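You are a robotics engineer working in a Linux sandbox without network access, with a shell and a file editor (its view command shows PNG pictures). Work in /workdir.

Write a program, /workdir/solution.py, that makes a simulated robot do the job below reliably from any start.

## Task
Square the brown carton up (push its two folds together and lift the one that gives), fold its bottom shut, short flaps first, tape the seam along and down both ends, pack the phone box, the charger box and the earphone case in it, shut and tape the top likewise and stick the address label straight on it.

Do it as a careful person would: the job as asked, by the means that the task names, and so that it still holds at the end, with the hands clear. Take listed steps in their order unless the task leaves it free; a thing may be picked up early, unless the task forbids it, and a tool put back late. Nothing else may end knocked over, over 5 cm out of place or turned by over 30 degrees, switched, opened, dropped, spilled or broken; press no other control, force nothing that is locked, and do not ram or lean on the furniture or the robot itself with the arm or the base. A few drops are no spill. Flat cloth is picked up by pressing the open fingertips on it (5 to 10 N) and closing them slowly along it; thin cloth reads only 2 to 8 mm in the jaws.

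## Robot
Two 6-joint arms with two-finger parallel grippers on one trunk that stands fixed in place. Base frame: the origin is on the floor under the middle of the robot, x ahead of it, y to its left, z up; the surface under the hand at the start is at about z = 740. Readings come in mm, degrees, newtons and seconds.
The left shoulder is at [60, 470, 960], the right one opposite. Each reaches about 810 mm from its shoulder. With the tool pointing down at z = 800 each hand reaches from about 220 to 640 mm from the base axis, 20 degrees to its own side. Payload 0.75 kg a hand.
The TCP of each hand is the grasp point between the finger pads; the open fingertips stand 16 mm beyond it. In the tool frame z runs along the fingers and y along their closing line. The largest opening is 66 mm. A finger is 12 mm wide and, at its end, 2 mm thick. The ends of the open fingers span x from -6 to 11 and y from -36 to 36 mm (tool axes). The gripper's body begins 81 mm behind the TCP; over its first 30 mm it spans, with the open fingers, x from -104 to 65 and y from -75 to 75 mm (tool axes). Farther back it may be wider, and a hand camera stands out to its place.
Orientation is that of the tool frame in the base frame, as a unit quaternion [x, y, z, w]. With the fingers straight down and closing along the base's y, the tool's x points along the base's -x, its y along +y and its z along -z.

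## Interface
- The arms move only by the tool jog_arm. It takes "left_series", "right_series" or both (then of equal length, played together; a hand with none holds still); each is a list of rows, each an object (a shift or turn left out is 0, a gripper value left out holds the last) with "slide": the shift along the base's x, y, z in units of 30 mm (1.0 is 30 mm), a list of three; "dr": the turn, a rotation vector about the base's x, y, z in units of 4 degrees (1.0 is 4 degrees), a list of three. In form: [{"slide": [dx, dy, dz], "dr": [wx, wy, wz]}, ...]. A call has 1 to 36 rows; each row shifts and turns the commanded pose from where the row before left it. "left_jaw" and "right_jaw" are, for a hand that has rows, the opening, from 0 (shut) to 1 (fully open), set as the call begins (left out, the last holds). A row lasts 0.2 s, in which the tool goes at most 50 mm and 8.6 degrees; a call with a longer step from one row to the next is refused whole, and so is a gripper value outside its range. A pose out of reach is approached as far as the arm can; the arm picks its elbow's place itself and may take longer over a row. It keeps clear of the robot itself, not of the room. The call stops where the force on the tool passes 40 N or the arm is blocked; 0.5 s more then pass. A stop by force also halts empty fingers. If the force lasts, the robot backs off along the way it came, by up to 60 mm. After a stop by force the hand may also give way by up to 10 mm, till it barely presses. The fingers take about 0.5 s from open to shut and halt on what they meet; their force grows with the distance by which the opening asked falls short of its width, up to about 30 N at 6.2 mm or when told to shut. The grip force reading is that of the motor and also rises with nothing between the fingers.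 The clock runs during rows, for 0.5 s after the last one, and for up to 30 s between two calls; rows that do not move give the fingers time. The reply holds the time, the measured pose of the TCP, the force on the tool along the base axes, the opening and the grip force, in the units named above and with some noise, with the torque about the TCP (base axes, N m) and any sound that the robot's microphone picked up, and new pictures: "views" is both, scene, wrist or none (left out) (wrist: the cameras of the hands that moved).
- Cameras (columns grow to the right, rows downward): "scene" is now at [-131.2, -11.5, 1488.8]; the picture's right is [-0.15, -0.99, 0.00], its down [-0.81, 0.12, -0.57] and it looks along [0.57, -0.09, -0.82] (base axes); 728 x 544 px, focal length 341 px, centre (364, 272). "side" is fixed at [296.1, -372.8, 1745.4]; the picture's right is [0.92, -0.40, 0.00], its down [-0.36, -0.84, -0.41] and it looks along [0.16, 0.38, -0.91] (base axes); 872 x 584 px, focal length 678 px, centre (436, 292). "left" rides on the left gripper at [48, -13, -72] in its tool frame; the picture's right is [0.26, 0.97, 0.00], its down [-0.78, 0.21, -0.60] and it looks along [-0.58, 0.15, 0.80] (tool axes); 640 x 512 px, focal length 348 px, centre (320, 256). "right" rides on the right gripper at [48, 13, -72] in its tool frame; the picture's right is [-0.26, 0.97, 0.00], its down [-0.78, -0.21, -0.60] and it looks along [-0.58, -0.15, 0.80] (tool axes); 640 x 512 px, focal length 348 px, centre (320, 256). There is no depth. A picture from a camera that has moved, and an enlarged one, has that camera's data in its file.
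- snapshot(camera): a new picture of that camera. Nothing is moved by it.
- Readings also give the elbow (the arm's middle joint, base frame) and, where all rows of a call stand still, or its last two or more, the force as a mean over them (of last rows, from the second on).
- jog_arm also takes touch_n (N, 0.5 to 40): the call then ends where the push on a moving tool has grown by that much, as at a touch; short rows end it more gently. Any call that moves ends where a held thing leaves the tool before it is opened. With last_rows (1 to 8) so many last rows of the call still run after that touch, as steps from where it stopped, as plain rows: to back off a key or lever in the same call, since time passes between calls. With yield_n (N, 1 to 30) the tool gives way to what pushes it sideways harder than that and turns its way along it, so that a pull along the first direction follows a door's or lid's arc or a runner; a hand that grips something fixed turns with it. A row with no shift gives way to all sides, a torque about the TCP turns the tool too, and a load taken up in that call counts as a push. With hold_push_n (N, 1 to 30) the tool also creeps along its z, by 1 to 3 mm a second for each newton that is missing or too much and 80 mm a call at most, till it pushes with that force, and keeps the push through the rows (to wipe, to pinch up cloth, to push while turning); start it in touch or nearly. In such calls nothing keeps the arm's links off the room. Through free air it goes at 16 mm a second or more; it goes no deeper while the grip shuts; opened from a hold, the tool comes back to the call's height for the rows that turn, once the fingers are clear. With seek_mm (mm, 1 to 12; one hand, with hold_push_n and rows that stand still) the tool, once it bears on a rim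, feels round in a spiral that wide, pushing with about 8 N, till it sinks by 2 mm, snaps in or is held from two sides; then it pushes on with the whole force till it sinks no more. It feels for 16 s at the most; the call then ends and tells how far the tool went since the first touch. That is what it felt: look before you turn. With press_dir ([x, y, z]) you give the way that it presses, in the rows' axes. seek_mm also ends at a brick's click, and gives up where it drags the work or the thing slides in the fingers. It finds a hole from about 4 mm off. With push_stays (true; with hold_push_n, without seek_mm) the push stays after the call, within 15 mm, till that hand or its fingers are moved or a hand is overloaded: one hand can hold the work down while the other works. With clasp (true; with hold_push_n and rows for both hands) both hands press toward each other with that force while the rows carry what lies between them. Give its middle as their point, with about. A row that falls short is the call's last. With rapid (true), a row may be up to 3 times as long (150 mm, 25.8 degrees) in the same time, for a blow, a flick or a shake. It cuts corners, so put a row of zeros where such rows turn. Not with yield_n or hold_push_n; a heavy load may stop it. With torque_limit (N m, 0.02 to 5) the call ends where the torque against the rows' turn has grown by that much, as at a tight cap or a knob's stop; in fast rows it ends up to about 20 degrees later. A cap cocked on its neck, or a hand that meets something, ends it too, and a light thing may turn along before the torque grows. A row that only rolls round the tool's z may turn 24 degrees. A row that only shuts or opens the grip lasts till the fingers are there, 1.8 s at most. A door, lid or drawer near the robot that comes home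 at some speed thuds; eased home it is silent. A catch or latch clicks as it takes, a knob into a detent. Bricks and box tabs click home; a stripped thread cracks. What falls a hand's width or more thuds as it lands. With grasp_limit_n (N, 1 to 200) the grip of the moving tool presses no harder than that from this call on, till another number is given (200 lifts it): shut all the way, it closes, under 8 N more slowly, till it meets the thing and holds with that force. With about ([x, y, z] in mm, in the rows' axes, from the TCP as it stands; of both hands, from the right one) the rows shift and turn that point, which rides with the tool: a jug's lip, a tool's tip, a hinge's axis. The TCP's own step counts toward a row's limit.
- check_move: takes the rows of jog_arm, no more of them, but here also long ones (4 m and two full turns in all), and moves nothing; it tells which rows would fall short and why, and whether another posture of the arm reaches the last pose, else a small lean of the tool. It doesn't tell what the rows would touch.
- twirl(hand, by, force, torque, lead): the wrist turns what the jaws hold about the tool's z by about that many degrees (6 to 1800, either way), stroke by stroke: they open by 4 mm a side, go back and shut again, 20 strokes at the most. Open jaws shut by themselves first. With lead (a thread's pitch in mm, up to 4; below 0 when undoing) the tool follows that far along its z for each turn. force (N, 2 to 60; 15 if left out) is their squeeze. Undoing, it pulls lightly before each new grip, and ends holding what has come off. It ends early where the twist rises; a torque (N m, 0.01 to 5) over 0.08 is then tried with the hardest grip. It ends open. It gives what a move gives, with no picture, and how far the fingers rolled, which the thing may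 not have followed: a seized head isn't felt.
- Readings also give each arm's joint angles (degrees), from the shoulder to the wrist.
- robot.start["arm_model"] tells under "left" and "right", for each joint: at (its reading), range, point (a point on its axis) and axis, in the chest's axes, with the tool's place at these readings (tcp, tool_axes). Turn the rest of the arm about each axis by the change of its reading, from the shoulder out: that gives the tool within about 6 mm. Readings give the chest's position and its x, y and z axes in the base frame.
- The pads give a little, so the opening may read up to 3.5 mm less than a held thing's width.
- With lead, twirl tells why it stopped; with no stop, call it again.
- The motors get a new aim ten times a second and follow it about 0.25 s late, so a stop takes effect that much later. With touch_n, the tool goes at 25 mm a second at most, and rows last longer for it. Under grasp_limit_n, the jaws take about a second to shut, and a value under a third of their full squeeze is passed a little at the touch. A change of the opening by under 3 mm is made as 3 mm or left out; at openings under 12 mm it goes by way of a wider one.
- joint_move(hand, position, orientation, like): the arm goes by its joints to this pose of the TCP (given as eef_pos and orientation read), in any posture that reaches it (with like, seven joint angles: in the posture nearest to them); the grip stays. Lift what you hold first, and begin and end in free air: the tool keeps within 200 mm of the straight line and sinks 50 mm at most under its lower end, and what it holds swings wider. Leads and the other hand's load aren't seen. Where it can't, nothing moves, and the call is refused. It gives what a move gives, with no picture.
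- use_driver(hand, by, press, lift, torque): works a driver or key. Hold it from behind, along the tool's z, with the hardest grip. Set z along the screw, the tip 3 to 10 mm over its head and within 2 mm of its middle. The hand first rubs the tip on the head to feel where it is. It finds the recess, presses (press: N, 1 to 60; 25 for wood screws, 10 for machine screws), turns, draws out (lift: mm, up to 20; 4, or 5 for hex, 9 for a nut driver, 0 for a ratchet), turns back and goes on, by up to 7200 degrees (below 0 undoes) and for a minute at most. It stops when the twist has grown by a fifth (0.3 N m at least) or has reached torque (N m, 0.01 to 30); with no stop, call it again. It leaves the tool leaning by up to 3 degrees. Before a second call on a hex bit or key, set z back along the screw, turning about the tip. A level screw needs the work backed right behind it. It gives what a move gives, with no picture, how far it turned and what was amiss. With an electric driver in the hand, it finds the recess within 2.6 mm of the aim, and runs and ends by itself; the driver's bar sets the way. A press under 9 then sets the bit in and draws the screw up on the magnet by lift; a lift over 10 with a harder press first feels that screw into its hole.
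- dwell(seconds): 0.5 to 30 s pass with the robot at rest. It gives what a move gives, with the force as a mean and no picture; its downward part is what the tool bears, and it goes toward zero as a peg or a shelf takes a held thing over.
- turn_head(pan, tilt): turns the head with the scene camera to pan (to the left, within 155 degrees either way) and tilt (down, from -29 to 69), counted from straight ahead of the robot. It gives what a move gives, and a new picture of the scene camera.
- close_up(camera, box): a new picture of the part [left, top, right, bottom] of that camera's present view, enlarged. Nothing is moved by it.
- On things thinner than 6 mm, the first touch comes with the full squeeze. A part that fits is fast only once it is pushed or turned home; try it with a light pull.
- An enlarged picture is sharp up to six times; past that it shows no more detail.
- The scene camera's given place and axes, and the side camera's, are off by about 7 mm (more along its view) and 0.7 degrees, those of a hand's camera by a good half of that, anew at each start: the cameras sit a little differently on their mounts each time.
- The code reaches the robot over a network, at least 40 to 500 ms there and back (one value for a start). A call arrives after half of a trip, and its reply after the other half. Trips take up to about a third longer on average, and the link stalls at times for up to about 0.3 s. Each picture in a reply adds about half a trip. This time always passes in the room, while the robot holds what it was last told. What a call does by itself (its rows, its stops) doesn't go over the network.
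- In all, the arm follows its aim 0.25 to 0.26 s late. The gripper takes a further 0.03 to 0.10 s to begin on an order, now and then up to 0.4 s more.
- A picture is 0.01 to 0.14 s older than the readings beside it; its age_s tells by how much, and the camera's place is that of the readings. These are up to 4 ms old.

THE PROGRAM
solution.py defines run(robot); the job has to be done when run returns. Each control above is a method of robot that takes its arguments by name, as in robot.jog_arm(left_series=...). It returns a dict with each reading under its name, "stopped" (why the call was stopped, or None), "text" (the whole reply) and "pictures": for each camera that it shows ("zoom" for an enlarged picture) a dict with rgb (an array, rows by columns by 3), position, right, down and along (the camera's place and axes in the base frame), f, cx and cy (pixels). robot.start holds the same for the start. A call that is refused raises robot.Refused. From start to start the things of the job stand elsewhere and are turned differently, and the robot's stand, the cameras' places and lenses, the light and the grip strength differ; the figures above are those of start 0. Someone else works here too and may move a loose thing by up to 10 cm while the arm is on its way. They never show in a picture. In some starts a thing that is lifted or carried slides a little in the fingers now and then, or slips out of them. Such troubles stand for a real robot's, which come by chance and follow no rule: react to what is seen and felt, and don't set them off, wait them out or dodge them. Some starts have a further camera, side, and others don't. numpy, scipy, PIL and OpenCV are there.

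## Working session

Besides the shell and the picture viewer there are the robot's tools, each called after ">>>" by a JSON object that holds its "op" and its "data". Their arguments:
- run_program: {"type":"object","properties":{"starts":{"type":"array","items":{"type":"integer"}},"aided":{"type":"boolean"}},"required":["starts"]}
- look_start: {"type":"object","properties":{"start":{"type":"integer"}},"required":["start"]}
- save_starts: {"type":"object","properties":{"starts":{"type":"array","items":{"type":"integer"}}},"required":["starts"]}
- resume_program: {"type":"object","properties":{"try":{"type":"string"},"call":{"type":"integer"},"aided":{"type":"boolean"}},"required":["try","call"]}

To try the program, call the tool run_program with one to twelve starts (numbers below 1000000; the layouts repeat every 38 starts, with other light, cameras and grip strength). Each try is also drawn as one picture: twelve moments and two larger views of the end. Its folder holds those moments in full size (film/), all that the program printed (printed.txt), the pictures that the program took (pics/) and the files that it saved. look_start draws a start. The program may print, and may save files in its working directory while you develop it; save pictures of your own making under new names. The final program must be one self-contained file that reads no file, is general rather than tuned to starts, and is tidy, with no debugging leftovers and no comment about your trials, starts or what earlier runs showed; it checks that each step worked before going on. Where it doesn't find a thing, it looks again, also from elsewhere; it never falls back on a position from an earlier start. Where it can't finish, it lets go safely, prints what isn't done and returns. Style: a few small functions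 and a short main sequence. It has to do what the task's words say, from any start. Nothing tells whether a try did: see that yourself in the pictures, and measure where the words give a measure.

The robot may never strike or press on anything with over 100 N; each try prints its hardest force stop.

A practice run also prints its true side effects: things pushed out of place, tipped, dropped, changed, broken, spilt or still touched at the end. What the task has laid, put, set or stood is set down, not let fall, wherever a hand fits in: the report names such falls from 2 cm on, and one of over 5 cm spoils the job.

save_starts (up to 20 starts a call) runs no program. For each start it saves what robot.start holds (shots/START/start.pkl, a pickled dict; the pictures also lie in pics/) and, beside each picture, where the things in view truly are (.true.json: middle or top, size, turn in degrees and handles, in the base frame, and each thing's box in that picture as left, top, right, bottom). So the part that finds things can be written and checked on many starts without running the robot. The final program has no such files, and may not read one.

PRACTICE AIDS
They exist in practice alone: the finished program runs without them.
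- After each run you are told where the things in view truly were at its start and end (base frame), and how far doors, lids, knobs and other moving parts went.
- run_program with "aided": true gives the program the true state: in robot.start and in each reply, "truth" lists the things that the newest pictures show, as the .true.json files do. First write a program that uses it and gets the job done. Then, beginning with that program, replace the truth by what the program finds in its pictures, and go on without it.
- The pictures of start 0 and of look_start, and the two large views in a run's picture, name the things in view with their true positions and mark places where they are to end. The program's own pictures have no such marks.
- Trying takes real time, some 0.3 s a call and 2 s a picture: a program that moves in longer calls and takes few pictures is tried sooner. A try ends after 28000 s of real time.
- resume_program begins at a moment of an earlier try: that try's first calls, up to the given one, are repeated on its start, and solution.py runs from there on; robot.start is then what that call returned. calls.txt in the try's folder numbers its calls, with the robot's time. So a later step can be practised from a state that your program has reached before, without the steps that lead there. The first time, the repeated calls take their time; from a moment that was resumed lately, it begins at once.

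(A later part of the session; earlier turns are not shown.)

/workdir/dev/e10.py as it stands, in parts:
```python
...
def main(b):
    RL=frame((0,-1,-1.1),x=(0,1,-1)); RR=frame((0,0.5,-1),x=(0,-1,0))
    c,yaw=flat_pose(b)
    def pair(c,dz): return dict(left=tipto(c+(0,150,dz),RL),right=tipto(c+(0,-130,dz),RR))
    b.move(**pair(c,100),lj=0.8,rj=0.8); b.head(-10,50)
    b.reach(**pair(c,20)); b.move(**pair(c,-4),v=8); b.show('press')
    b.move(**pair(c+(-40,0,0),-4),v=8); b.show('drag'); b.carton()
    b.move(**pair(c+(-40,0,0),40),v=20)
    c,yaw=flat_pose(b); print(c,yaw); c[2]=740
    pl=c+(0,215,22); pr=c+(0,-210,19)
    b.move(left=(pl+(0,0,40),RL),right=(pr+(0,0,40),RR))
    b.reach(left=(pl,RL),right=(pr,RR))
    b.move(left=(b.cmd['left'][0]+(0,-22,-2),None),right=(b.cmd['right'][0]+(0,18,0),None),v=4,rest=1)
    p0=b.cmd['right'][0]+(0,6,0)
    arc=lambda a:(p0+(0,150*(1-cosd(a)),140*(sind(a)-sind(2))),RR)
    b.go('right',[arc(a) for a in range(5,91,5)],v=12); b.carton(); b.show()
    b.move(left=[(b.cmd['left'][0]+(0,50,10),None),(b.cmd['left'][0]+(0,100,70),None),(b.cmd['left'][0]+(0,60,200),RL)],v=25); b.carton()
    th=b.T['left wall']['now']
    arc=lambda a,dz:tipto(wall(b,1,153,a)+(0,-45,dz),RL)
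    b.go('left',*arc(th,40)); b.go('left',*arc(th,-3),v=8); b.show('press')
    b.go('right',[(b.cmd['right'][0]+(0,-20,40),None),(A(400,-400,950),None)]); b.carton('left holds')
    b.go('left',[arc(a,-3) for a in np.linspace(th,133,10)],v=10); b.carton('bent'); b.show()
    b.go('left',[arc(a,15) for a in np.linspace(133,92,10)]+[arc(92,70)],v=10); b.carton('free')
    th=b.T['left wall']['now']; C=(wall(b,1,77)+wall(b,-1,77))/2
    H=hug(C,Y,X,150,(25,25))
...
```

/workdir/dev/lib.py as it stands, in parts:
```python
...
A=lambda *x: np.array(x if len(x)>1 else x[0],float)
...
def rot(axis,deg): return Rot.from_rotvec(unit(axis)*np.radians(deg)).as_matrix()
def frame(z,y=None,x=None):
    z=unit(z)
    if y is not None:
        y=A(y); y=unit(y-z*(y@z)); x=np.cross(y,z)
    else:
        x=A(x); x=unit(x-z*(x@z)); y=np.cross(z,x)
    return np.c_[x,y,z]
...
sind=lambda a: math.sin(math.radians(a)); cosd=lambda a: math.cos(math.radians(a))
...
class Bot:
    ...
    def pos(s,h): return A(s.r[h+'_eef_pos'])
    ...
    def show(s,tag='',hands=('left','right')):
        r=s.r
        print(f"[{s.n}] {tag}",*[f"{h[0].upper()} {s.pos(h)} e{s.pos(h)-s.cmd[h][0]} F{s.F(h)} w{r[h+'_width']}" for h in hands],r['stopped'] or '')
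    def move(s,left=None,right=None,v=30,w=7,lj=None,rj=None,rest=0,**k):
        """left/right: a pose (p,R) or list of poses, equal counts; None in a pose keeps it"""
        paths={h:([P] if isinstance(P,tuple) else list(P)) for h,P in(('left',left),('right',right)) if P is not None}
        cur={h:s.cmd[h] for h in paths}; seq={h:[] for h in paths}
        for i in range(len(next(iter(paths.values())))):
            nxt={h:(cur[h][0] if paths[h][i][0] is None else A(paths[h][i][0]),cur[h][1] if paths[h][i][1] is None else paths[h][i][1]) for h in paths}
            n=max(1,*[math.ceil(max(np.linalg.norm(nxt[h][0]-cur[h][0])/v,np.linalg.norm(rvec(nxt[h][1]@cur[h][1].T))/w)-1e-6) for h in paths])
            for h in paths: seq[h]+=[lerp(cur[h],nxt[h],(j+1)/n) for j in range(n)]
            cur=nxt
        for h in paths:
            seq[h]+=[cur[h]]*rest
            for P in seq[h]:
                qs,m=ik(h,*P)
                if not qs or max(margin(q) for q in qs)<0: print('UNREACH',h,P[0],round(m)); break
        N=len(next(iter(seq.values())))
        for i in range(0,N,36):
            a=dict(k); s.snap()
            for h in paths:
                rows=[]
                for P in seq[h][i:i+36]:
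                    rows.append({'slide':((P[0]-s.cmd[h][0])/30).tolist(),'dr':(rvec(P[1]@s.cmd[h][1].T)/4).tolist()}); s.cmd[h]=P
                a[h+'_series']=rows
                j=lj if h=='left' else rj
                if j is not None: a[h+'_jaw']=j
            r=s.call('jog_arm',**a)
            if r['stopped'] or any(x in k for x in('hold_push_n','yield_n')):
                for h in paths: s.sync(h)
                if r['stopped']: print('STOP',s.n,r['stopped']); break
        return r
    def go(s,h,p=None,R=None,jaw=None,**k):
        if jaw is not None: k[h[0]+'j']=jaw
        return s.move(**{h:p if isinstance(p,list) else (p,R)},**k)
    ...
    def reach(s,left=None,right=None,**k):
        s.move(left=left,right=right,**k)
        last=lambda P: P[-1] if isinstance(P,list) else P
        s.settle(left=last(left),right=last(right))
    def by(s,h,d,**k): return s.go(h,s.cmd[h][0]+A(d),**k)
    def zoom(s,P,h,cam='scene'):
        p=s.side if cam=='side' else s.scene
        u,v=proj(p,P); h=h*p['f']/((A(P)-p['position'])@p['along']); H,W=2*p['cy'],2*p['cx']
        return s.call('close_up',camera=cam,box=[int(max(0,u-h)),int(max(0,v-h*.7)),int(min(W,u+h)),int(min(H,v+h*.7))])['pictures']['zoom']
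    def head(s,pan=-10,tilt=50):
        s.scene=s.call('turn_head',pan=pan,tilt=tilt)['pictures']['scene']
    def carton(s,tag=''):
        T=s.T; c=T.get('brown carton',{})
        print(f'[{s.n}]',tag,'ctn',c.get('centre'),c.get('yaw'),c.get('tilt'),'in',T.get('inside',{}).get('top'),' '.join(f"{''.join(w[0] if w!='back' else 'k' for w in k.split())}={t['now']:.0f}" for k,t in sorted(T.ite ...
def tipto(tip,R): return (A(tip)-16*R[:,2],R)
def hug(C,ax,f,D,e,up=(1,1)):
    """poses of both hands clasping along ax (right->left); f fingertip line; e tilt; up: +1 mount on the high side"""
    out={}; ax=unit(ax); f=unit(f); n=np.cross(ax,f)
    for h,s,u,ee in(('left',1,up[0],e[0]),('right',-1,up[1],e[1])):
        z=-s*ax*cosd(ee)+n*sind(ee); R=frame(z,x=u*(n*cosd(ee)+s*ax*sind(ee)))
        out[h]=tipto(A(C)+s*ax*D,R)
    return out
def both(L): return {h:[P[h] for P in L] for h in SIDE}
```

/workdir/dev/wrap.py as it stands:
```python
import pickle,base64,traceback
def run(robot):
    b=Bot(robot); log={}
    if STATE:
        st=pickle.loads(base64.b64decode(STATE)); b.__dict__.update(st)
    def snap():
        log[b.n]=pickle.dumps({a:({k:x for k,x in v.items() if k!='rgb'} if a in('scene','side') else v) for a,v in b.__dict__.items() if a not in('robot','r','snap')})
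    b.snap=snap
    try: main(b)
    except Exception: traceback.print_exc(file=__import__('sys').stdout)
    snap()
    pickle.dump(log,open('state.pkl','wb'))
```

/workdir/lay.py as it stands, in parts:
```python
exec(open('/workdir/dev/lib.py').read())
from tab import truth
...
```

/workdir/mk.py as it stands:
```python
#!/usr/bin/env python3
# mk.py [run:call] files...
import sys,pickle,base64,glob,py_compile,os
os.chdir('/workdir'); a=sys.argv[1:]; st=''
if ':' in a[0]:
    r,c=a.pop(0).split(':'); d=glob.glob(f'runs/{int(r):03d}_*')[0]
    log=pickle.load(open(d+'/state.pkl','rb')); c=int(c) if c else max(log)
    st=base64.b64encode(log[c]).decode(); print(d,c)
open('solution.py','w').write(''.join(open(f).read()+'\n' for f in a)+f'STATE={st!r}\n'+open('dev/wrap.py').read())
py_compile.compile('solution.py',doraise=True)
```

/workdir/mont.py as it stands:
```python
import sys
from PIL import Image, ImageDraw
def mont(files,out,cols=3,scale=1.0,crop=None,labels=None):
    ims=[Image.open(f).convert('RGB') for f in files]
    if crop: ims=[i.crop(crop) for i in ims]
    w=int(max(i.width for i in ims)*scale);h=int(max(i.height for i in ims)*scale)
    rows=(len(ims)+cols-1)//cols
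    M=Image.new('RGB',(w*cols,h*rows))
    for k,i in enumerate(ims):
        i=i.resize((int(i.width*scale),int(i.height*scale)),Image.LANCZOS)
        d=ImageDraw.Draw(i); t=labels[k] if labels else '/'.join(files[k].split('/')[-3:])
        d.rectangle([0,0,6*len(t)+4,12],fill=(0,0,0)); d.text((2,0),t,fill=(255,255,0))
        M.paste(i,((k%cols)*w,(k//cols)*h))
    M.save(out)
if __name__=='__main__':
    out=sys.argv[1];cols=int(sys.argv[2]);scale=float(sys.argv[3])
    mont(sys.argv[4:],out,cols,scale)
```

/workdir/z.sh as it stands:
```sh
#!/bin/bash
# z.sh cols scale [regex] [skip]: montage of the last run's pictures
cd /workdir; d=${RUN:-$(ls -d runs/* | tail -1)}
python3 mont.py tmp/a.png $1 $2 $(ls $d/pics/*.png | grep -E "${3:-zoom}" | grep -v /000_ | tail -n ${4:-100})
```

>>> {"op": "run_program", "data": {"starts": [25], "aided": true}}

```text
start 25: the program ran to its end; ended at 84 s after 37 calls; force stops 2, the hardest at 40 N; side effects: none; picture: runs/019_start25/film.png
truly, at the start (base frame, mm): brown carton middle [430.0, -145.0, 742.0], turned -90.0 degrees; phone box middle [320.0, 80.0, 757.0], turned -88.0 degrees; brown carton inside top [388.0, -145.0, 818.0], turned -90.0 degrees; charger box middle [396.0, 152.0, 757.0], turned 4.0 degrees; earphone case middle [604.0, -40.0, 752.0], turned -114.0 degrees; address label middle [585.0, 80.0, 815.0], turned -90.0 degrees; brown carton back wall middle [430.0, -295.0, 751.0], turned to 178.0 degrees (shut 90.0, open 0.0); brown carton back top flap middle [516.0, -295.0, 751.0], turned to 0.0 degrees (shut 90.0, open 0.0); brown carton back bottom flap middle [344.0, -295.0, 751.0], turned to 0.0 degrees (shut 90.0, open 0.0); brown carton front top flap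 middle [516.0, -145.0, 742.0], turned to 0.0 degrees (shut 90.0, open 0.0); brown carton left wall middle [430.0, -110.0, 748.0], turned to 2.0 degrees (shut 90.0, open 0.0); brown carton left top flap middle [512.0, -110.0, 748.0], turned to 0.0 degrees (shut 90.0, open 0.0); brown carton front bottom flap middle [344.0, -145.0, 742.0], turned to 0.0 degrees (shut 90.0, open 0.0); brown carton left bottom flap middle [348.0, -110.0, 748.0], turned to 0.0 degrees (shut 90.0, open 0.0); blue tape gun middle [464.0, -543.0, 769.0], turned 5.0 degrees; yellow test lead middle [325.0, 336.0, 743.0]
truly, at the end (base frame, mm): brown carton middle [412.0, -130.0, 742.0], turned -90.0 degrees; phone box middle [311.0, 79.0, 757.0], turned -93.0 degrees; brown carton inside top [370.0, -130.0, 818.0], turned -90.0 degrees; charger box middle [396.0, 152.0, 757.0], turned 4.0 degrees; earphone case middle [604.0, -40.0, 752.0], turned -114.0 degrees; address label middle [585.0, 80.0, 815.0], turned -90.0 degrees; brown carton back wall middle [411.0, -280.0, 751.0], turned to 177.8 degrees (shut 90.0, open 0.0); brown carton left wall middle [412.0, -95.0, 748.0], turned to 2.2 degrees (shut 90.0, open 0.0); brown carton left bottom flap middle [330.0, -95.0, 748.0], turned to -0.0 degrees (shut 90.0, open 0.0); brown carton back bottom flap middle [324.0, -280.0, 751.0], turned to 0.0 degrees (shut 90.0, open 0.0); brown carton back top flap middle [497.0, -281.0, 751.0], turned to 0.0 degrees (shut 90.0, open 0.0); brown carton left top flap middle [494.0, -96.0, 748.0], turned to -0.0 degrees (shut 90.0, open 0.0); brown carton front bottom flap middle [325.0, -130.0, 742.0], turned to 0.0 degrees (shut 90.0, open 0.0); brown carton front top flap middle [498.0, -131.0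, 742.0], turned to 0.0 degrees (shut 90.0, open 0.0); blue tape gun middle [464.0, -543.0, 769.0], turned 5.0 degrees; label feeder middle [611.0, 80.0, 777.0], turned -90.0 degrees
truly, parts that move: brown carton back wall turns from 90 (shut) to 0 (open) degrees: 178 at the start, 146.5 to 178 on the way, 177.8 at the end; brown carton back top flap turns from 90 (shut) to 0 (open) degrees: 0 at the start, 0 to 0 on the way, 0 at the end; brown carton back bottom flap turns from 90 (shut) to 0 (open) degrees: 0 at the start, 0 to 0 on the way, 0 at the end; brown carton front top flap turns from 90 (shut) to 0 (open) degrees: 0 at the start, 0 to 0 on the way, 0 at the end; brown carton left wall turns from 90 (shut) to 0 (open) degrees: 2 at the start, 2 to 33.5 on the way, 2.2 at the end; brown carton left top flap turns from 90 (shut) to 0 (open) degrees: 0 at the start, 0 to 0 on the way, -0 at the end; brown carton front bottom flap turns from 90 (shut) to 0 (open) degrees: 0 at the start, 0 to 0 on the way, 0 at the end; brown carton left bottom flap turns from 90 (shut) to 0 (open) degrees: 0 at the start, 0 to 0 on the way, -0 at the end
 
[20] left holds ctn [412.0, -130.0, 742.0] -90.0 0 in [370.0, -130.0, 818.0] kw=174 lw=6
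UNREACH left [ 412.  -204.3  768.2] -40
[22] bent ctn [412.0, -130.0, 742.0] -90.0 0 in [370.0, -130.0, 818.0] kw=174 lw=6
[22]  L [421.4 113.8 896.2] e[ 9.4 61.7 33.5] F[ 9.4 -5.2 -3.7] w52.8 R [ 398.7 -398.8  944.2] e[-1.3  1.2 -5.8] F[ 2.4 -0.2 -3.5] w52.8 
[23] free ctn [412.0, -130.0, 742.0] -90.0 0 in [370.0, -130.0, 818.0] kw=174 lw=6
[24] pre ctn [412.0, -130.0, 744.0] -90.0 1 in [370.0, -132.0, 821.0] kw=178 lw=2
UNREACH left [ 404.7 -125.9  714.7] 43
UNREACH left [ 400.8 -123.1  703.3] 44
UNREACH left [ 393.5 -119.8  692. ] 48
STOP 28 stopped in row 1 (right hand): the force on the tool passed its limit at 40 N (the readings are from after the stop); the commanded pose is now the measured one
[28]  L [420.2 -64.  770.6] e[0. 0. 0.] F[-3.1  3.1  1.5] w52.8 R [ 406.1 -332.3  764.5] e[0. 0. 0.] F[ 2.8 -1.   1.6] w52.8 stopped in row 1 (right hand): the force on the tool passed its limit at 40 N (the readings are from after the stop); the commanded pose is now the measured one
[28]  ctn [412.0, -130.0, 742.0] -90.0 0 in [370.0, -130.0, 819.0] kw=178 lw=2
[29] 108 L [415.7 -86.9 769.2] e[ 3.7 -2.9 11.7] F[-5.6  6.2  8. ] w52.8 R [ 415.8 -331.6  763.7] e[ 3.8 -2.6  6.2] F[ 2.3 -2.2 10.9] w52.8 
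[29]  ctn [412.0, -130.0, 742.0] -90.0 0 in [370.0, -130.0, 819.0] kw=178 lw=2
[30] 100 L [415.7 -94.5 770.6] e[ 3.7 -2.5 13.1] F[-6.   6.9  8.3] w52.8 R [ 415.  -323.   763.6] e[ 3.  -2.   6.1] F[ 2.7 -1.1  8.2] w52.8 
[30]  ctn [412.0, -130.0, 743.0] -90.0 1 in [370.0, -131.0, 820.0] kw=178 lw=2
[31] lift L [411.8 -92.5 843.3] e[ -0.2  -0.5 -14.2] F[ 8.7 -9.2 -7.1] w52.8 R [ 413.3 -322.5  851.2] e[ 1.3 -1.5 -6.3] F[ 7.2 -1.3 -6.6] w52.8 
[31]  ctn [412.0, -130.0, 742.0] -90.0 0 in [370.0, -130.0, 818.0] kw=178 lw=2
[32] rolled L [402.5 -57.7 899.7] e[  1.8  -3.7 -10.3] F[ 7.6 -7.4 -8.2] w52.8 R [ 401.9 -286.8  903.1] e[ 1.2 -0.8 -6.9] F[ 6.6 -1.3 -7.8] w52.8 
[32]  ctn [412.0, -130.0, 742.0] -90.0 0 in [370.0, -130.0, 818.0] kw=178 lw=2
[34] down L [401.9 -57.2 866.5] e[ 1.3 -3.2  4.5] F[-5.7  6.   5.7] w52.8 R [ 399.9 -286.7  864. ] e[-0.7 -0.7  2. ] F[-5.2 -0.4  5.4] w52.8 
[34]  ctn [412.0, -130.0, 742.0] -90.0 0 in [370.0, -130.0, 818.0] kw=178 lw=2
[35] free L [400.6  -7.6 859.1] e[ 0.  -3.6 -6.9] F[ 6.9 -6.  -8.9] w52.8 R [ 400.8 -336.2  865.8] e[ 0.2 -0.2 -0.2] F[-4.5  1.7  4.8] w52.8 
[35]  ctn [412.0, -130.0, 742.0] -90.0 0 in [370.0, -130.0, 818.0] kw=178 lw=2
```

```bash
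cd /workdir; head -14 $(ls -d runs/* | tail -1)/printed.txt;  ./z.sh 3 0.7 'zoom|left'
```

```text
[7] press L [429.7 -59.9 769.7] e[-0.3 -0.7 10.9] F[-2.3  3.9 12.7] w53.2 R [ 431.5 -357.8  769.6] e[ 1.5 -0.6  8.3] F[ 1.4 -1.8  4.8] w52.8 
[8] drag L [409.3 -53.9 769.5] e[19.3  5.3 10.7] F[ 9.6 -7.1  6.5] w52.5 R [ 395.6 -356.7  769.7] e[5.6 0.5 8.4] F[8.7 1.4 2.5] w52.5 
[8]  ctn [408.0, -143.0, 742.0] -92.0 0 in [365.0, -142.0, 818.0] kw=178 lw=2
[ 398.7 -217.   751. ] 269.42706130231653
STOP 16 stopped in row 20 (right hand): the force on the tool passed its limit at 40 N (the readings are from after the stop); the commanded pose is now the measured one
[16]  ctn [412.0, -141.0, 745.0] -91.0 2 in [370.0, -139.0, 821.0] kw=146 lw=34
[16]  L [404.9 -18.8 762.9] e[13.6 16.5  1.1] F[-3.5  3.1  2.9] w52.8 R [ 407.7 -384.5  848. ] e[0. 0. 0.] F[ 3.6 -2.   2. ] w52.8 stopped in row 20 (right hand): the force on the tool passed its limit at 40 N (the readings are from after the stop); the commanded pose is now the measured one
[17]  ctn [412.0, -130.0, 742.0] -90.0 0 in [370.0, -130.0, 818.0] kw=174 lw=6
UNREACH left [ 407.9 -158.5  841.3] 1
UNREACH left [ 412.  -204.3  804. ] -39
[19] press L [ 421.4 -142.1  805. ] e[ 9.4 62.2 36.8] F[ 3.8 -5.4  1. ] w52.8 R [ 406.8 -381.8  847.5] e[-0.9  2.7 -0.5] F[ 1.5 -0.5  0.3] w52.8 
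[20] left holds ctn [412.0, -130.0, 742.0] -90.0 0 in [370.0, -130.0, 818.0] kw=174 lw=6
UNREACH left [ 412.  -204.3  768.2] -40
[22] bent ctn [412.0, -130.0, 742.0] -90.0 0 in [370.0, -130.0, 818.0] kw=174 lw=6
```

View /workdir/tmp/a.png

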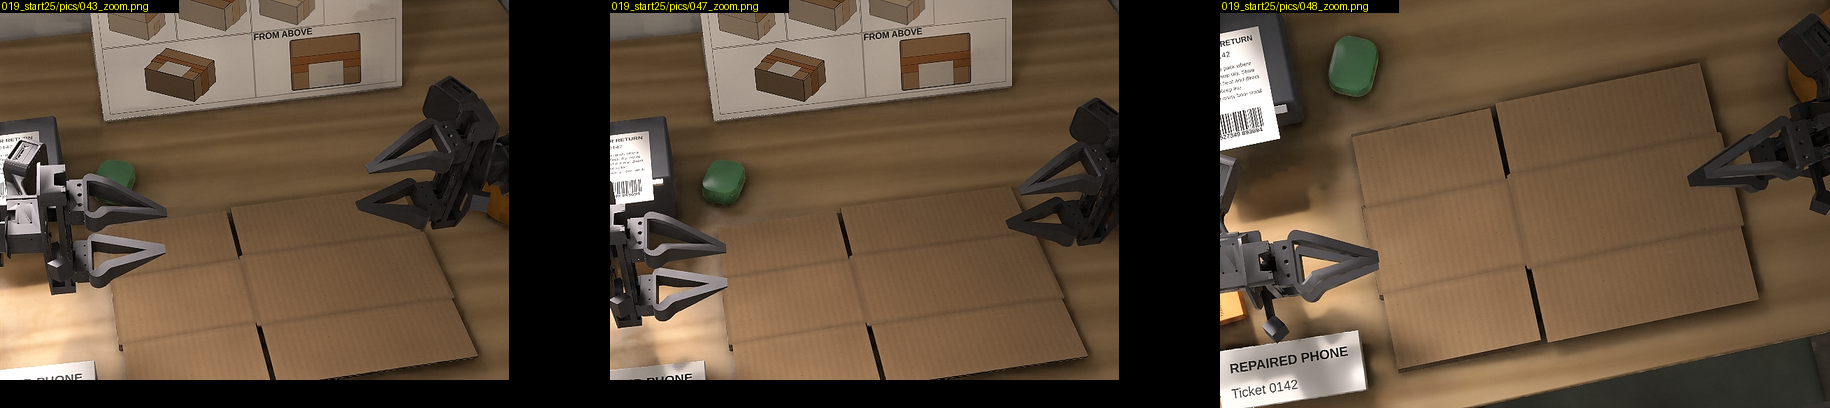

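```bash
cd /workdir; python3 - <<'E'
s=open('dev/lib.py').read()
s=s.replace("if r['stopped']: print('STOP',s.n,r['stopped']); break","if r['stopped']:\n                    print('STOP',s.n,r['stopped'][:90])\n                    if 'touch_n' not in k and 'torque_limit' not in k: s.show(); s.carton(); raise RuntimeError('stop')\n                    break")
s=s.replace("print('UNREACH',h,P[0],round(m)); break","print('UNREACH',h,P[0],round(m)); assert m>-8 and not qs; break")
s=s.replace("r['stopped'] or '')","'')")
open('dev/lib.py','w').write(s)
s=open('dev/e10.py').read()
s=s.replace("c+(-40,0,0),-4","c+(-55,-10,0),-2").replace("c+(-40,0,0),40","c+(-40,-10,0),40")
s=s.replace("""    p0=b.cmd['right'][0]+(0,6,0)
    arc=lambda a:(p0+(0,150*(1-cosd(a)),140*(sind(a)-sind(2))),RR)
    b.go('right',[arc(a) for a in range(5,91,5)],v=12); b.carton(); b.show()
""","""    b.show('squeeze')
    p0=b.pos('right'); p0[0]=b.cmd['right'][0][0]
    def arc(a):
        r=152-np.interp(a,(0,30,60),(16,14,6)); return (p0+(0,152-r*cosd(a),r*sind(a)),RR)
    for a0 in (0,15,30,45,60,75):
        b.go('right',[arc(a) for a in range(a0+5,a0+16,5)],v=12); b.carton(str(a0+15)); b.show()
""")
s=s.replace("b.show('press')\n    b.move(**pair","\n    b.move(**pair")
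open('dev/e10.py','w').write(s)
E
./mk.py dev/lib.py dev/g.py dev/e10.py
```

```text
(no output)
```

>>> {"op": "run_program", "data": {"starts": [25], "aided": true}}

```text
start 25: the program ran to its end; ended at 89 s after 40 calls; force stops 0; side effects: none; picture: runs/020_start25/film.png
truly, at the start (base frame, mm): brown carton middle [430.0, -145.0, 742.0], turned -90.0 degrees; phone box middle [320.0, 80.0, 757.0], turned -88.0 degrees; brown carton inside top [388.0, -145.0, 818.0], turned -90.0 degrees; charger box middle [396.0, 152.0, 757.0], turned 4.0 degrees; earphone case middle [604.0, -40.0, 752.0], turned -114.0 degrees; address label middle [585.0, 80.0, 815.0], turned -90.0 degrees; brown carton back wall middle [430.0, -295.0, 751.0], turned to 178.0 degrees (shut 90.0, open 0.0); brown carton back top flap middle [516.0, -295.0, 751.0], turned to 0.0 degrees (shut 90.0, open 0.0); brown carton back bottom flap middle [344.0, -295.0, 751.0], turned to 0.0 degrees (shut 90.0, open 0.0); brown carton front top flap middle [516.0, -145.0, 742.0], turned to 0.0 degrees (shut 90.0, open 0.0); brown carton left wall middle [430.0, -110.0, 748.0], turned to 2.0 degrees (shut 90.0, open 0.0); brown carton left top flap middle [512.0, -110.0, 748.0], turned to 0.0 degrees (shut 90.0, open 0.0); brown carton front bottom flap middle [344.0, -145.0, 742.0], turned to 0.0 degrees (shut 90.0, open 0.0); brown carton left bottom flap middle [348.0, -110.0, 748.0], turned to 0.0 degrees (shut 90.0, open 0.0); blue tape gun middle [464.0, -543.0, 769.0], turned 5.0 degrees; yellow test lead middle [325.0, 336.0, 743.0]
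truly, at the end (base frame, mm): brown carton middle [367.0, -68.0, 742.0], turned -89.0 degrees; phone box middle [310.0, 166.0, 757.0], turned -92.0 degrees; brown carton inside top [325.0, -69.0, 818.0], turned -89.0 degrees; charger box middle [398.0, 154.0, 757.0], turned 5.0 degrees; earphone case middle [604.0, -40.0, 752.0], turned -114.0 degrees; address label middle [585.0, 80.0, 815.0], turned -90.0 degrees; brown carton left wall middle [366.0, -32.0, 753.0], turned to 5.7 degrees (shut 90.0, open 0.0); brown carton left top flap middle [449.0, -31.0, 753.0], turned to -0.0 degrees (shut 90.0, open 0.0); brown carton front top flap middle [453.0, -66.0, 742.0], turned to 0.0 degrees (shut 90.0, open 0.0); brown carton left bottom flap middle [284.0, -34.0, 753.0], turned to -0.0 degrees (shut 90.0, open 0.0); brown carton right top flap middle [453.0, -251.0, 749.0], turned to -0.0 degrees (shut 90.0, open 0.0); brown carton back wall middle [370.0, -217.0, 760.0], turned to 174.3 degrees (shut 90.0, open 0.0); brown carton front bottom flap middle [281.0, -69.0, 742.0], turned to 0.0 degrees (shut 90.0, open 0.0); brown carton back top flap middle [456.0, -216.0, 760.0], turned to 0.0 degrees (shut 90.0, open 0.0); brown carton back bottom flap middle [283.0, -218.0, 760.0], turned to 0.0 degrees (shut 90.0, open 0.0); blue tape gun middle [464.0, -543.0, 769.0], turned 5.0 degrees
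truly, parts that move: brown carton back wall turns from 90 (shut) to 0 (open) degrees: 178 at the start, 89.8 to 178 on the way, 174.3 at the end; brown carton back top flap turns from 90 (shut) to 0 (open) degrees: 0 at the start, 0 to 0 on the way, 0 at the end; brown carton back bottom flap turns from 90 (shut) to 0 (open) degrees: 0 at the start, 0 to 0 on the way, 0 at the end; brown carton front top flap turns from 90 (shut) to 0 (open) degrees: 0 at the start, 0 to 0 on the way, 0 at the end; brown carton left wall turns from 90 (shut) to 0 (open) degrees: 2 at the start, 2 to 90.2 on the way, 5.7 at the end; brown carton left top flap turns from 90 (shut) to 0 (open) degrees: 0 at the start, 0 to 0 on the way, -0 at the end; brown carton front bottom flap turns from 90 (shut) to 0 (open) degrees: 0 at the start, 0 to 0 on the way, 0 at the end; brown carton left bottom flap turns from 90 (shut) to 0 (open) degrees: 0 at the start, 0 to 0 on the way, -0 at the end
 898.6] e[ 0.3 -7.9 -1. ] F[ 1.7 -3.5 -2.1] w53.2 
[21] 90 ctn [379.0, -152.0, 743.0] -92.0 1 in [337.0, -149.0, 820.0] kw=90 lw=90
[21]  L [395.1 -22.8 762.6] e[ 4.9 -8.4 30.5] F[-3.6  3.6 25.3] w53.2 R [ 393.3 -270.8  908.5] e[-0.9 -4.9  3.9] F[-4.9 -4.3  1.2] w52.8 
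[22]  ctn [367.0, -74.0, 742.0] -88.0 0 in [325.0, -76.0, 818.0] kw=148 lw=32
[24] press L [ 366.3 -124.6  832. ] e[-0.7  2.1  1.2] F[ 0.4 -2.2  4.1] w52.8 R [ 392.3 -266.1  909. ] e[-1.9 -0.2  4.4] F[-4.6 -2.1  1. ] w52.8 
[25] left holds ctn [367.0, -72.0, 742.0] -88.0 0 in [325.0, -73.0, 818.0] kw=156 lw=24
[27] bent ctn [366.0, -68.0, 742.0] -89.0 0 in [324.0, -69.0, 818.0] kw=161 lw=19
[27]  L [365.8 113.  859.5] e[-1.2  2.9 -3.2] F[ 6.2 -4.4 -3. ] w52.8 R [ 398.7 -399.5  950.1] e[-1.3  0.5  0.1] F[ 5.5 -0.3 -2.8] w52.8 
[28] free ctn [366.0, -68.0, 742.0] -89.0 0 in [324.0, -69.0, 818.0] kw=161 lw=19
[29] pre ctn [367.0, -68.0, 745.0] -89.0 2 in [325.0, -71.0, 822.0] kw=170 lw=10
[31]  L [366.8   3.7 773.5] e[-2.9  3.6  2.3] F[-5.3  5.4  4.3] w52.8 R [ 365.6 -284.1  773.1] e[-4.2  2.   7.6] F[-4.2 -1.1  5.5] w52.8 
[31]  ctn [367.0, -68.0, 744.0] -89.0 1 in [325.0, -70.0, 821.0] kw=174 lw=6
[32] 108 L [362.8 -13.2 775.3] e[-3.2  5.1  1.5] F[-4.4  5.8  4.6] w52.8 R [ 363.5 -261.9  773.2] e[-2.5  1.4 -0.6] F[ 5.3 -0.8 -9. ] w52.8 
[32]  ctn [367.0, -68.0, 742.0] -89.0 0 in [325.0, -69.0, 818.0] kw=175 lw=5
[33] 100 L [362.2 -22.2 775.4] e[-3.8  4.1  1.6] F[-5.2  5.7  4.6] w52.8 R [ 362.5 -254.9  773.6] e[-3.5  0.4 -0.2] F[ 2.5  0.5 -6.7] w52.8 
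[33]  ctn [367.0, -68.0, 742.0] -89.0 0 in [325.0, -69.0, 818.0] kw=174 lw=6
[34] lift L [363.6 -23.4 862.3] e[ -2.4   2.9 -11.5] F[ 6.2 -6.7 -6.2] w52.8 R [ 365.4 -254.5  873.3] e[-0.6  0.8 -0.5] F[ 6.4  1.3 -7.1] w52.8 
[34]  ctn [367.0, -68.0, 742.0] -89.0 0 in [325.0, -69.0, 818.0] kw=174 lw=6
[35] rolled L [401.8 -50.7 905.9] e[ 1.1  3.3 -4.1] F[ 3.5 -3.1 -0.6] w52.8 R [ 400.2 -282.5  911.4] e[-0.5  3.5  1.4] F[ 6.2 -0.3 -7.4] w52.8 
[35]  ctn [367.0, -68.0, 742.0] -89.0 0 in [325.0, -69.0, 818.0] kw=174 lw=6
[37] down L [400.2 -51.  860.7] e[-0.4  3.  -1.3] F[-6.2  5.4  5.1] w52.8 R [ 397.9 -283.7  869. ] e[-2.7  2.3  7. ] F[-5.2 -0.3  5.5] w52.8 
[37]  ctn [367.0, -68.0, 742.0] -89.0 0 in [325.0, -69.0, 818.0] kw=174 lw=6
[38] free L [398.8  -1.5 852.5] e[ -1.8   2.5 -13.5] F[ 6.  -6.3 -7.5] w52.8 R [ 398.5 -332.5  870.6] e[-2.1  3.5  4.6] F[-4.8  0.9  4.1] w52.8 
[38]  ctn [367.0, -68.0, 742.0] -89.0 0 in [325.0, -69.0, 818.0] kw=174 lw=6
```

```bash
cd /workdir; head -20 $(ls -d runs/* | tail -1)/printed.txt;  ./z.sh 3 0.7 'zoom|left'
```

```text
[8] drag L [398.9 -59.5 769.5] e[23.9  9.7  8.7] F[ 9.6 -4.8  6.4] w52.5 R [ 377.9 -364.5  769.7] e[2.9 2.7 6.4] F[ 7.6  0.7 -0.3] w53.2 
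[8]  ctn [398.0, -149.0, 742.0] -92.0 0 in [356.0, -147.0, 818.0] kw=178 lw=2
[ 389.7 -224.   751. ] 269.42706130231653
[15] squeeze L [392.7 -24.8 763.7] e[  2.5 -10.4  31.6] F[-7.1  5.9 25.4] w53.2 R [ 392.9 -417.9  758.6] e[-1.3 -1.4  4.9] F[ 3.1 -2.2 -0.6] w52.8 
[16] 15 ctn [387.0, -145.0, 751.0] -90.0 5 in [345.0, -138.0, 827.0] kw=178 lw=2
[16]  L [393.2 -24.4 763.3] e[  3.  -10.   31.2] F[-8.2  9.6 27.9] w52.8 R [ 393.6 -414.   791.7] e[ -0.6 -15.8  -2.4] F[ 3.  -8.5 -6.9] w52.8 
[17] 30 ctn [386.0, -143.0, 761.0] -90.0 10 in [344.0, -130.0, 836.0] kw=178 lw=2
[17]  L [393.7 -24.  763.3] e[ 3.5 -9.6 31.2] F[-7.6  9.9 28.9] w52.8 R [ 394.4 -408.2  824.8] e[  0.2 -22.8  -2.8] F[  0.8 -12.6  -4.7] w52.8 
[18] 45 ctn [385.0, -141.0, 767.0] -91.0 13 in [343.0, -123.0, 841.0] kw=172 lw=8
[18]  L [394.2 -23.5 763.2] e[ 4.  -9.1 31.1] F[-8.7  9.5 30.2] w52.8 R [ 397.9 -397.9  858.5] e[  3.7 -31.6  -0.5] F[  0.  -15.3  -3.2] w52.8 
[19] 60 ctn [383.0, -147.0, 742.0] -92.0 0 in [341.0, -145.0, 819.0] kw=122 lw=58
[19]  L [394.7 -23.3 763.4] e[ 4.5 -8.9 31.3] F[-6.1  7.8 27.6] w53.9 R [ 393.2 -346.5  882.4] e[-1.  -7.6 -2.6] F[ 2.6 -3.4 -6.5] w53.2 
[20] 75 ctn [382.0, -149.0, 742.0] -92.0 0 in [340.0, -148.0, 818.0] kw=106 lw=74
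[20]  L [394.9 -22.8 762.8] e[ 4.7 -8.4 30.7] F[-3.3  5.3 25.3] w53.2 R [ 394.5 -311.6  898.6] e[ 0.3 -7.9 -1. ] F[ 1.7 -3.5 -2.1] w53.2 
[21] 90 ctn [379.0, -152.0, 743.0] -92.0 1 in [337.0, -149.0, 820.0] kw=90 lw=90
[21]  L [395.1 -22.8 762.6] e[ 4.9 -8.4 30.5] F[-3.6  3.6 25.3] w53.2 R [ 393.3 -270.8  908.5] e[-0.9 -4.9  3.9] F[-4.9 -4.3  1.2] w52.8 
[22]  ctn [367.0, -74.0, 742.0] -88.0 0 in [325.0, -76.0, 818.0] kw=148 lw=32
[24] press L [ 366.3 -124.6  832. ] e[-0.7  2.1  1.2] F[ 0.4 -2.2  4.1] w52.8 R [ 392.3 -266.1  909. ] e[-1.9 -0.2  4.4] F[-4.6 -2.1  1. ] w52.8 
[25] left holds ctn [367.0, -72.0, 742.0] -88.0 0 in [325.0, -73.0, 818.0] kw=156 lw=24
[27] bent ctn [366.0, -68.0, 742.0] -89.0 0 in [324.0, -69.0, 818.0] kw=161 lw=19
```

View /workdir/tmp/a.png

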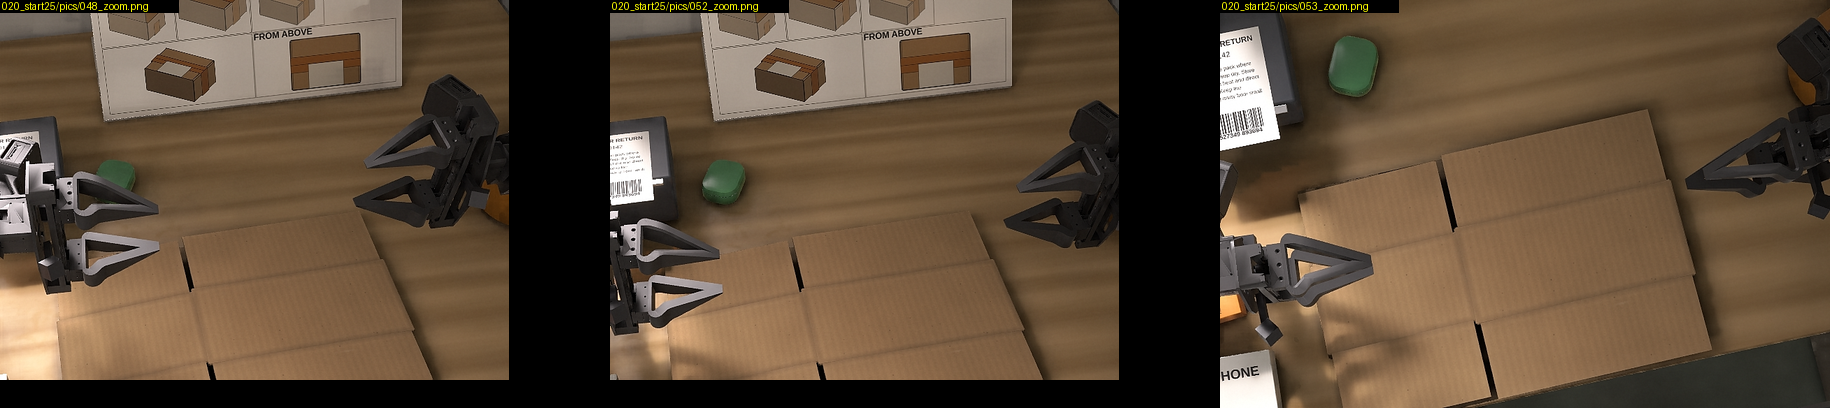

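```bash
cd /workdir; cat > dev/e10.py <<'E'
def flat_pose(b):
    w=b.T['back wall']; ax=A(w['axis']); yaw=math.degrees(math.atan2(ax[1],ax[0]))+90; u=rot(Z,yaw)@X
    return A(w['centre'])-u*75,yaw
def wall(b,side,s,th=None):
    c=A(b.T['brown carton']['centre']); th=b.T['left wall']['now'] if th is None else th
    return c+(0,side*112-s*cosd(th),s*sind(th))
def fork(P,t,which):
    R=frame((0,sind(t),-cosd(t)),y=(0,cosd(t),sind(t))); return (A(P)-16*R[:,2]-which*33*R[:,1],R)
def main(b):
    RL=frame((0,-1,-1.1),x=(0,1,-1)); RR=frame((0,0.5,-1),x=(0,-1,0))
    c,yaw=flat_pose(b)
    def pair(c,dz): return dict(left=tipto(c+(0,150,dz),RL),right=tipto(c+(0,-130,dz),RR))
    b.move(**pair(c,100),lj=0.8,rj=0.8); b.head(-10,50)
    b.reach(**pair(c,20)); b.move(**pair(c,-4),v=8)
    b.move(**pair(c+(-55,-10,0),-2),v=8)
    b.move(**pair(c+(-40,-10,0),40),v=20)
    c,yaw=flat_pose(b); print(c,yaw); c[2]=740
    b.move(left=tipto(c+(0,200,60),RL),right=fork(c+(0,-205,60),27,-1),rj=1)
    b.move(left=tipto(c+(0,200,2),RL),right=fork(c+(0,-205,-5),27,-1),v=10); b.show('down')
    b.move(left=(b.cmd['left'][0]+(0,-26,0),None),right=(b.cmd['right'][0]+(0,26,3),None),v=4,rest=1); b.show('squeeze'); b.zoom(c+(0,-185,0),50)
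    R=b.cmd['right'][1]; p0=b.pos('right')+16*R[:,2]-33*R[:,1]; p0[0]=c[0]
    def arc(a):
        r=150-np.interp(a,(0,30,60),(16,14,4)); return p0+(0,150-r*cosd(a),r*sind(a))
    for a0 in (0,30,60):
        b.go('right',[fork(arc(a),27+a/9,-1) for a in range(a0+5,a0+31,5)],v=12); b.carton(str(a0+30)); b.show()
    b.zoom(arc(90),60)
    P=arc(90)+(0,-60,0)
    b.move(left=(b.cmd['left'][0]+(0,-55,6),None),right=fork(P,37,-1),v=10); b.carton('slid')
    U=P+66*b.cmd['right'][1][:,1]; U[2]=740+157-10
    b.go('right',*fork(U,37,1),v=10); b.show('roof'); b.carton()
    b.move(left=[(b.cmd['left'][0]+(0,50,10),None),(b.cmd['left'][0]+(0,150,100),None)],v=25); b.carton('left off')
    arc=lambda a,dz=0:fork(U+(0,-153*cosd(a),153*(sind(a)-1)+dz),np.interp(a,(90,120),(37,12)),1)
    b.go('right',[arc(a) for a in range(95,136,5)],v=10); b.carton('bent'); b.show()
    b.go('right',[arc(a,4) for a in range(130,89,-5)],v=10); b.carton('back')
    b.by('right',(0,-10,70),v=10); b.carton('free')
    th=b.T['left wall']['now']; C=(wall(b,1,77)+wall(b,-1,77))/2; assert abs(th-90)<20
    H=hug(C,Y,X,150,(25,25))
    b.move(left=[(None,None),H['left']],right=[(b.cmd['right'][0]+(0,-90,0),None),H['right']],v=25,rj=0.8); b.carton('pre')
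    b.reach(**hug(C,Y,X,130,(25,25))); b.carton()
    for D in (100,):
        b.move(**hug(C,Y,X,D,(25,25)),v=4,rest=2); b.show(str(D)); b.carton()
    b.move(**hug(C+(0,0,100),Y,X,D,(25,25)),v=10,rest=1); b.show('lift'); b.carton()
    C2=A(400,-170,910)
    b.move(**both([hug(C+(0,0,100)+(C2-C-(0,0,100))*a/90,Y,rot(Y,a)@X,D,(25-a/4,25-a/4)) for a in range(10,91,10)]),w=5,rest=1); b.show('rolled'); b.carton()
    b.zoom(C2,250)
    b.move(**hug((400,-170,862),Y,-Z,D,(2,2)),v=6,rest=1); b.show('down'); b.carton()
    b.move(**hug((400,-170,866),Y,-Z,150,(2,2)),v=6,rest=1); b.carton('free')
    b.zoom(C2,250);b.zoom(C2,250,'side')
E
./mk.py dev/lib.py dev/g.py dev/e10.py
```

```text
(no output)
```

>>> {"op": "run_program", "data": {"starts": [25], "aided": true}}

```text
start 25: the program ran to its end; ended at 52 s after 23 calls; force stops 0; side effects: none; picture: runs/021_start25/film.png
truly, at the start (base frame, mm): brown carton middle [430.0, -145.0, 742.0], turned -90.0 degrees; phone box middle [320.0, 80.0, 757.0], turned -88.0 degrees; brown carton inside top [388.0, -145.0, 818.0], turned -90.0 degrees; charger box middle [396.0, 152.0, 757.0], turned 4.0 degrees; earphone case middle [604.0, -40.0, 752.0], turned -114.0 degrees; address label middle [585.0, 80.0, 815.0], turned -90.0 degrees; brown carton back wall middle [430.0, -295.0, 751.0], turned to 178.0 degrees (shut 90.0, open 0.0); brown carton back top flap middle [516.0, -295.0, 751.0], turned to 0.0 degrees (shut 90.0, open 0.0); brown carton back bottom flap middle [344.0, -295.0, 751.0], turned to 0.0 degrees (shut 90.0, open 0.0); brown carton front top flap middle [516.0, -145.0, 742.0], turned to 0.0 degrees (shut 90.0, open 0.0); brown carton left wall middle [430.0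, -110.0, 748.0], turned to 2.0 degrees (shut 90.0, open 0.0); brown carton left top flap middle [512.0, -110.0, 748.0], turned to 0.0 degrees (shut 90.0, open 0.0); brown carton front bottom flap middle [344.0, -145.0, 742.0], turned to 0.0 degrees (shut 90.0, open 0.0); brown carton left bottom flap middle [348.0, -110.0, 748.0], turned to 0.0 degrees (shut 90.0, open 0.0); blue tape gun middle [464.0, -543.0, 769.0], turned 5.0 degrees; yellow test lead middle [325.0, 336.0, 743.0]
truly, at the end (base frame, mm): brown carton middle [384.0, -83.0, 742.0], turned -88.0 degrees; phone box middle [335.0, 146.0, 757.0], turned -85.0 degrees; brown carton inside top [342.0, -85.0, 818.0], turned -88.0 degrees; charger box middle [396.0, 152.0, 757.0], turned 4.0 degrees; earphone case middle [604.0, -40.0, 752.0], turned -114.0 degrees; address label middle [585.0, 80.0, 815.0], turned -90.0 degrees; brown carton left wall middle [383.0, -48.0, 748.0], turned to 2.0 degrees (shut 90.0, open 0.0); brown carton left top flap middle [465.0, -45.0, 748.0], turned to 0.2 degrees (shut 90.0, open 0.0); brown carton left bottom flap middle [300.0, -51.0, 748.0], turned to -0.3 degrees (shut 90.0, open 0.0); brown carton front top flap middle [470.0, -80.0, 742.0], turned to -0.0 degrees (shut 90.0, open 0.0); brown carton front bottom flap middle [298.0, -87.0, 742.0], turned to 0.5 degrees (shut 90.0, open 0.0); brown carton back wall middle [389.0, -233.0, 751.0], turned to 178.0 degrees (shut 90.0, open 0.0); brown carton right bottom flap middle [308.0, -271.0, 744.0], turned to 0.1 degrees (shut 90.0, open 0.0); brown carton back bottom flap middle [303.0, -236.0, 751.0], turned to 0.3 degrees (shut 90.0, open 0.0); brown carton back top flap middle [475.0, -230.0, 751.0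], turned to 0.3 degrees (shut 90.0, open 0.0); label feeder middle [611.0, 80.0, 777.0], turned -90.0 degrees
truly, parts that move: brown carton back wall turns from 90 (shut) to 0 (open) degrees: 178 at the start, 178 to 178 on the way, 178 at the end; brown carton back top flap turns from 90 (shut) to 0 (open) degrees: 0 at the start, 0 to 0.3 on the way, 0.3 at the end; brown carton back bottom flap turns from 90 (shut) to 0 (open) degrees: 0 at the start, 0 to 0.3 on the way, 0.3 at the end; brown carton front top flap turns from 90 (shut) to 0 (open) degrees: 0 at the start, 0 to 0 on the way, -0 at the end; brown carton left wall turns from 90 (shut) to 0 (open) degrees: 2 at the start, 2 to 2.1 on the way, 2 at the end; brown carton left top flap turns from 90 (shut) to 0 (open) degrees: 0 at the start, 0 to 0.2 on the way, 0.2 at the end; brown carton front bottom flap turns from 90 (shut) to 0 (open) degrees: 0 at the start, 0 to 1.6 on the way, 0.5 at the end; brown carton left bottom flap turns from 90 (shut) to 0 (open) degrees: 0 at the start, -1.2 to 0 on the way, -0.3 at the end
[ 388.7 -224.   751. ] 269.42706130231653
[11] down L [388.8 -17.1 769.4] e[ 0.1 -3.9 15.6] F[-3.3  2.7 14.3] w52.8 R [ 389.  -407.   770.2] e[ 0.3 -0.1  6. ] F[ 1.  -0.4  3. ] w66.1 
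[12] squeeze L [395.6 -31.4 762.4] e[6.9 7.8 8.6] F[-10.6  15.8  15.1] w52.5 R [ 389.  -390.   769.3] e[ 0.3 -9.1  2.1] F[ 2.6 -5.8  0.7] w66.1 
[14] 30 ctn [396.0, -150.0, 764.0] -92.0 12 in [354.0, -133.0, 840.0] kw=178 lw=2
[14]  L [397.4 -31.2 762.5] e[8.7 8.  8.7] F[-4.5  8.1 11.1] w53.2 R [ 388.3 -374.7  835.7] e[ -0.4 -15.2  -2.8] F[ 0.5 -3.4 -6.5] w66.1 
[15] 60 ctn [397.0, -144.0, 790.0] -92.0 26 in [356.0, -109.0, 859.0] kw=178 lw=2
[15]  L [398.  -32.6 762.3] e[9.3 6.6 8.5] F[-1.7  5.6  9.5] w53.2 R [ 385.6 -320.2  892.9] e[-3.1 -3.7 -5.2] F[ 0.8  0.  -5.8] w66.1 
[16] 90 ctn [401.0, -137.0, 804.0] -90.0 35 in [359.0, -93.0, 867.0] kw=178 lw=2
[16]  L [398.9 -32.5 762.1] e[10.2  6.7  8.3] F[-1.5  7.6 11.5] w52.8 R [ 400.2 -273.   921.5] e[ 11.5 -27.6   2.8] F[ -4.5 -16.5   8.6] w66.1 
[18] slid ctn [409.0, -178.0, 804.0] -93.0 35 in [369.0, -132.0, 867.0] kw=178 lw=2
[19] roof L [411.  -73.6 762.9] e[22.3 20.6  3.1] F[-6.3 19.5 12.6] w53.2 R [ 403.3 -335.9  889.6] e[ 14.6 -30.5   9.7] F[  1.4 -20.7  15.4] w66.1 
[19]  ctn [410.0, -183.0, 795.0] -92.0 29 in [369.0, -145.0, 862.0] kw=178 lw=2
[20] left off ctn [392.0, -151.0, 793.0] -89.0 28 in [349.0, -116.0, 861.0] kw=178 lw=2
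[21] bent ctn [404.0, -21.0, 798.0] -89.0 30 in [358.0, 15.0, 863.0] kw=178 fbf=2 lbf=-1 lw=2
[21]  L [384.9  58.6 849.7] e[ -3.8   2.8 -10.1] F[ 6.3 -5.1 -5.6] w52.8 R [ 400.2 -188.7  890.7] e[11.5  8.1 39.7] F[-11.2 -16.3  33.5] w66.5 
[22] back ctn [386.0, -83.0, 777.0] -87.0 19 in [342.0, -61.0, 849.0] kw=178 fbf=1 lbf=-1 lw=2
[23] free ctn [384.0, -83.0, 742.0] -88.0 0 in [342.0, -85.0, 818.0] kw=178 fbf=0 lw=2
Traceback (most recent call last):
  File "solution.py", line 221, in run
    try: main(b)
         ~~~~^^^
  File "solution.py", line 198, in main
    th=b.T['left wall']['now']; C=(wall(b,1,77)+wall(b,-1,77))/2; assert abs(th-90)<20
                                                                         ^^^^^^^^^^^^^
AssertionError
```

```bash
cd /workdir; cat > hd.sh <<'E'
#!/bin/bash
# the part of printed.txt that the tool reply cuts off
f=$(ls -d /workdir/runs/* | tail -1)/printed.txt; n=$(wc -c < $f); [ $n -gt 2900 ] && head -c $((n-2850)) $f; echo
E
chmod +x hd.sh; ./hd.sh;  ./z.sh 3 0.6 'zoom|left'
```

```text
(no output)
```

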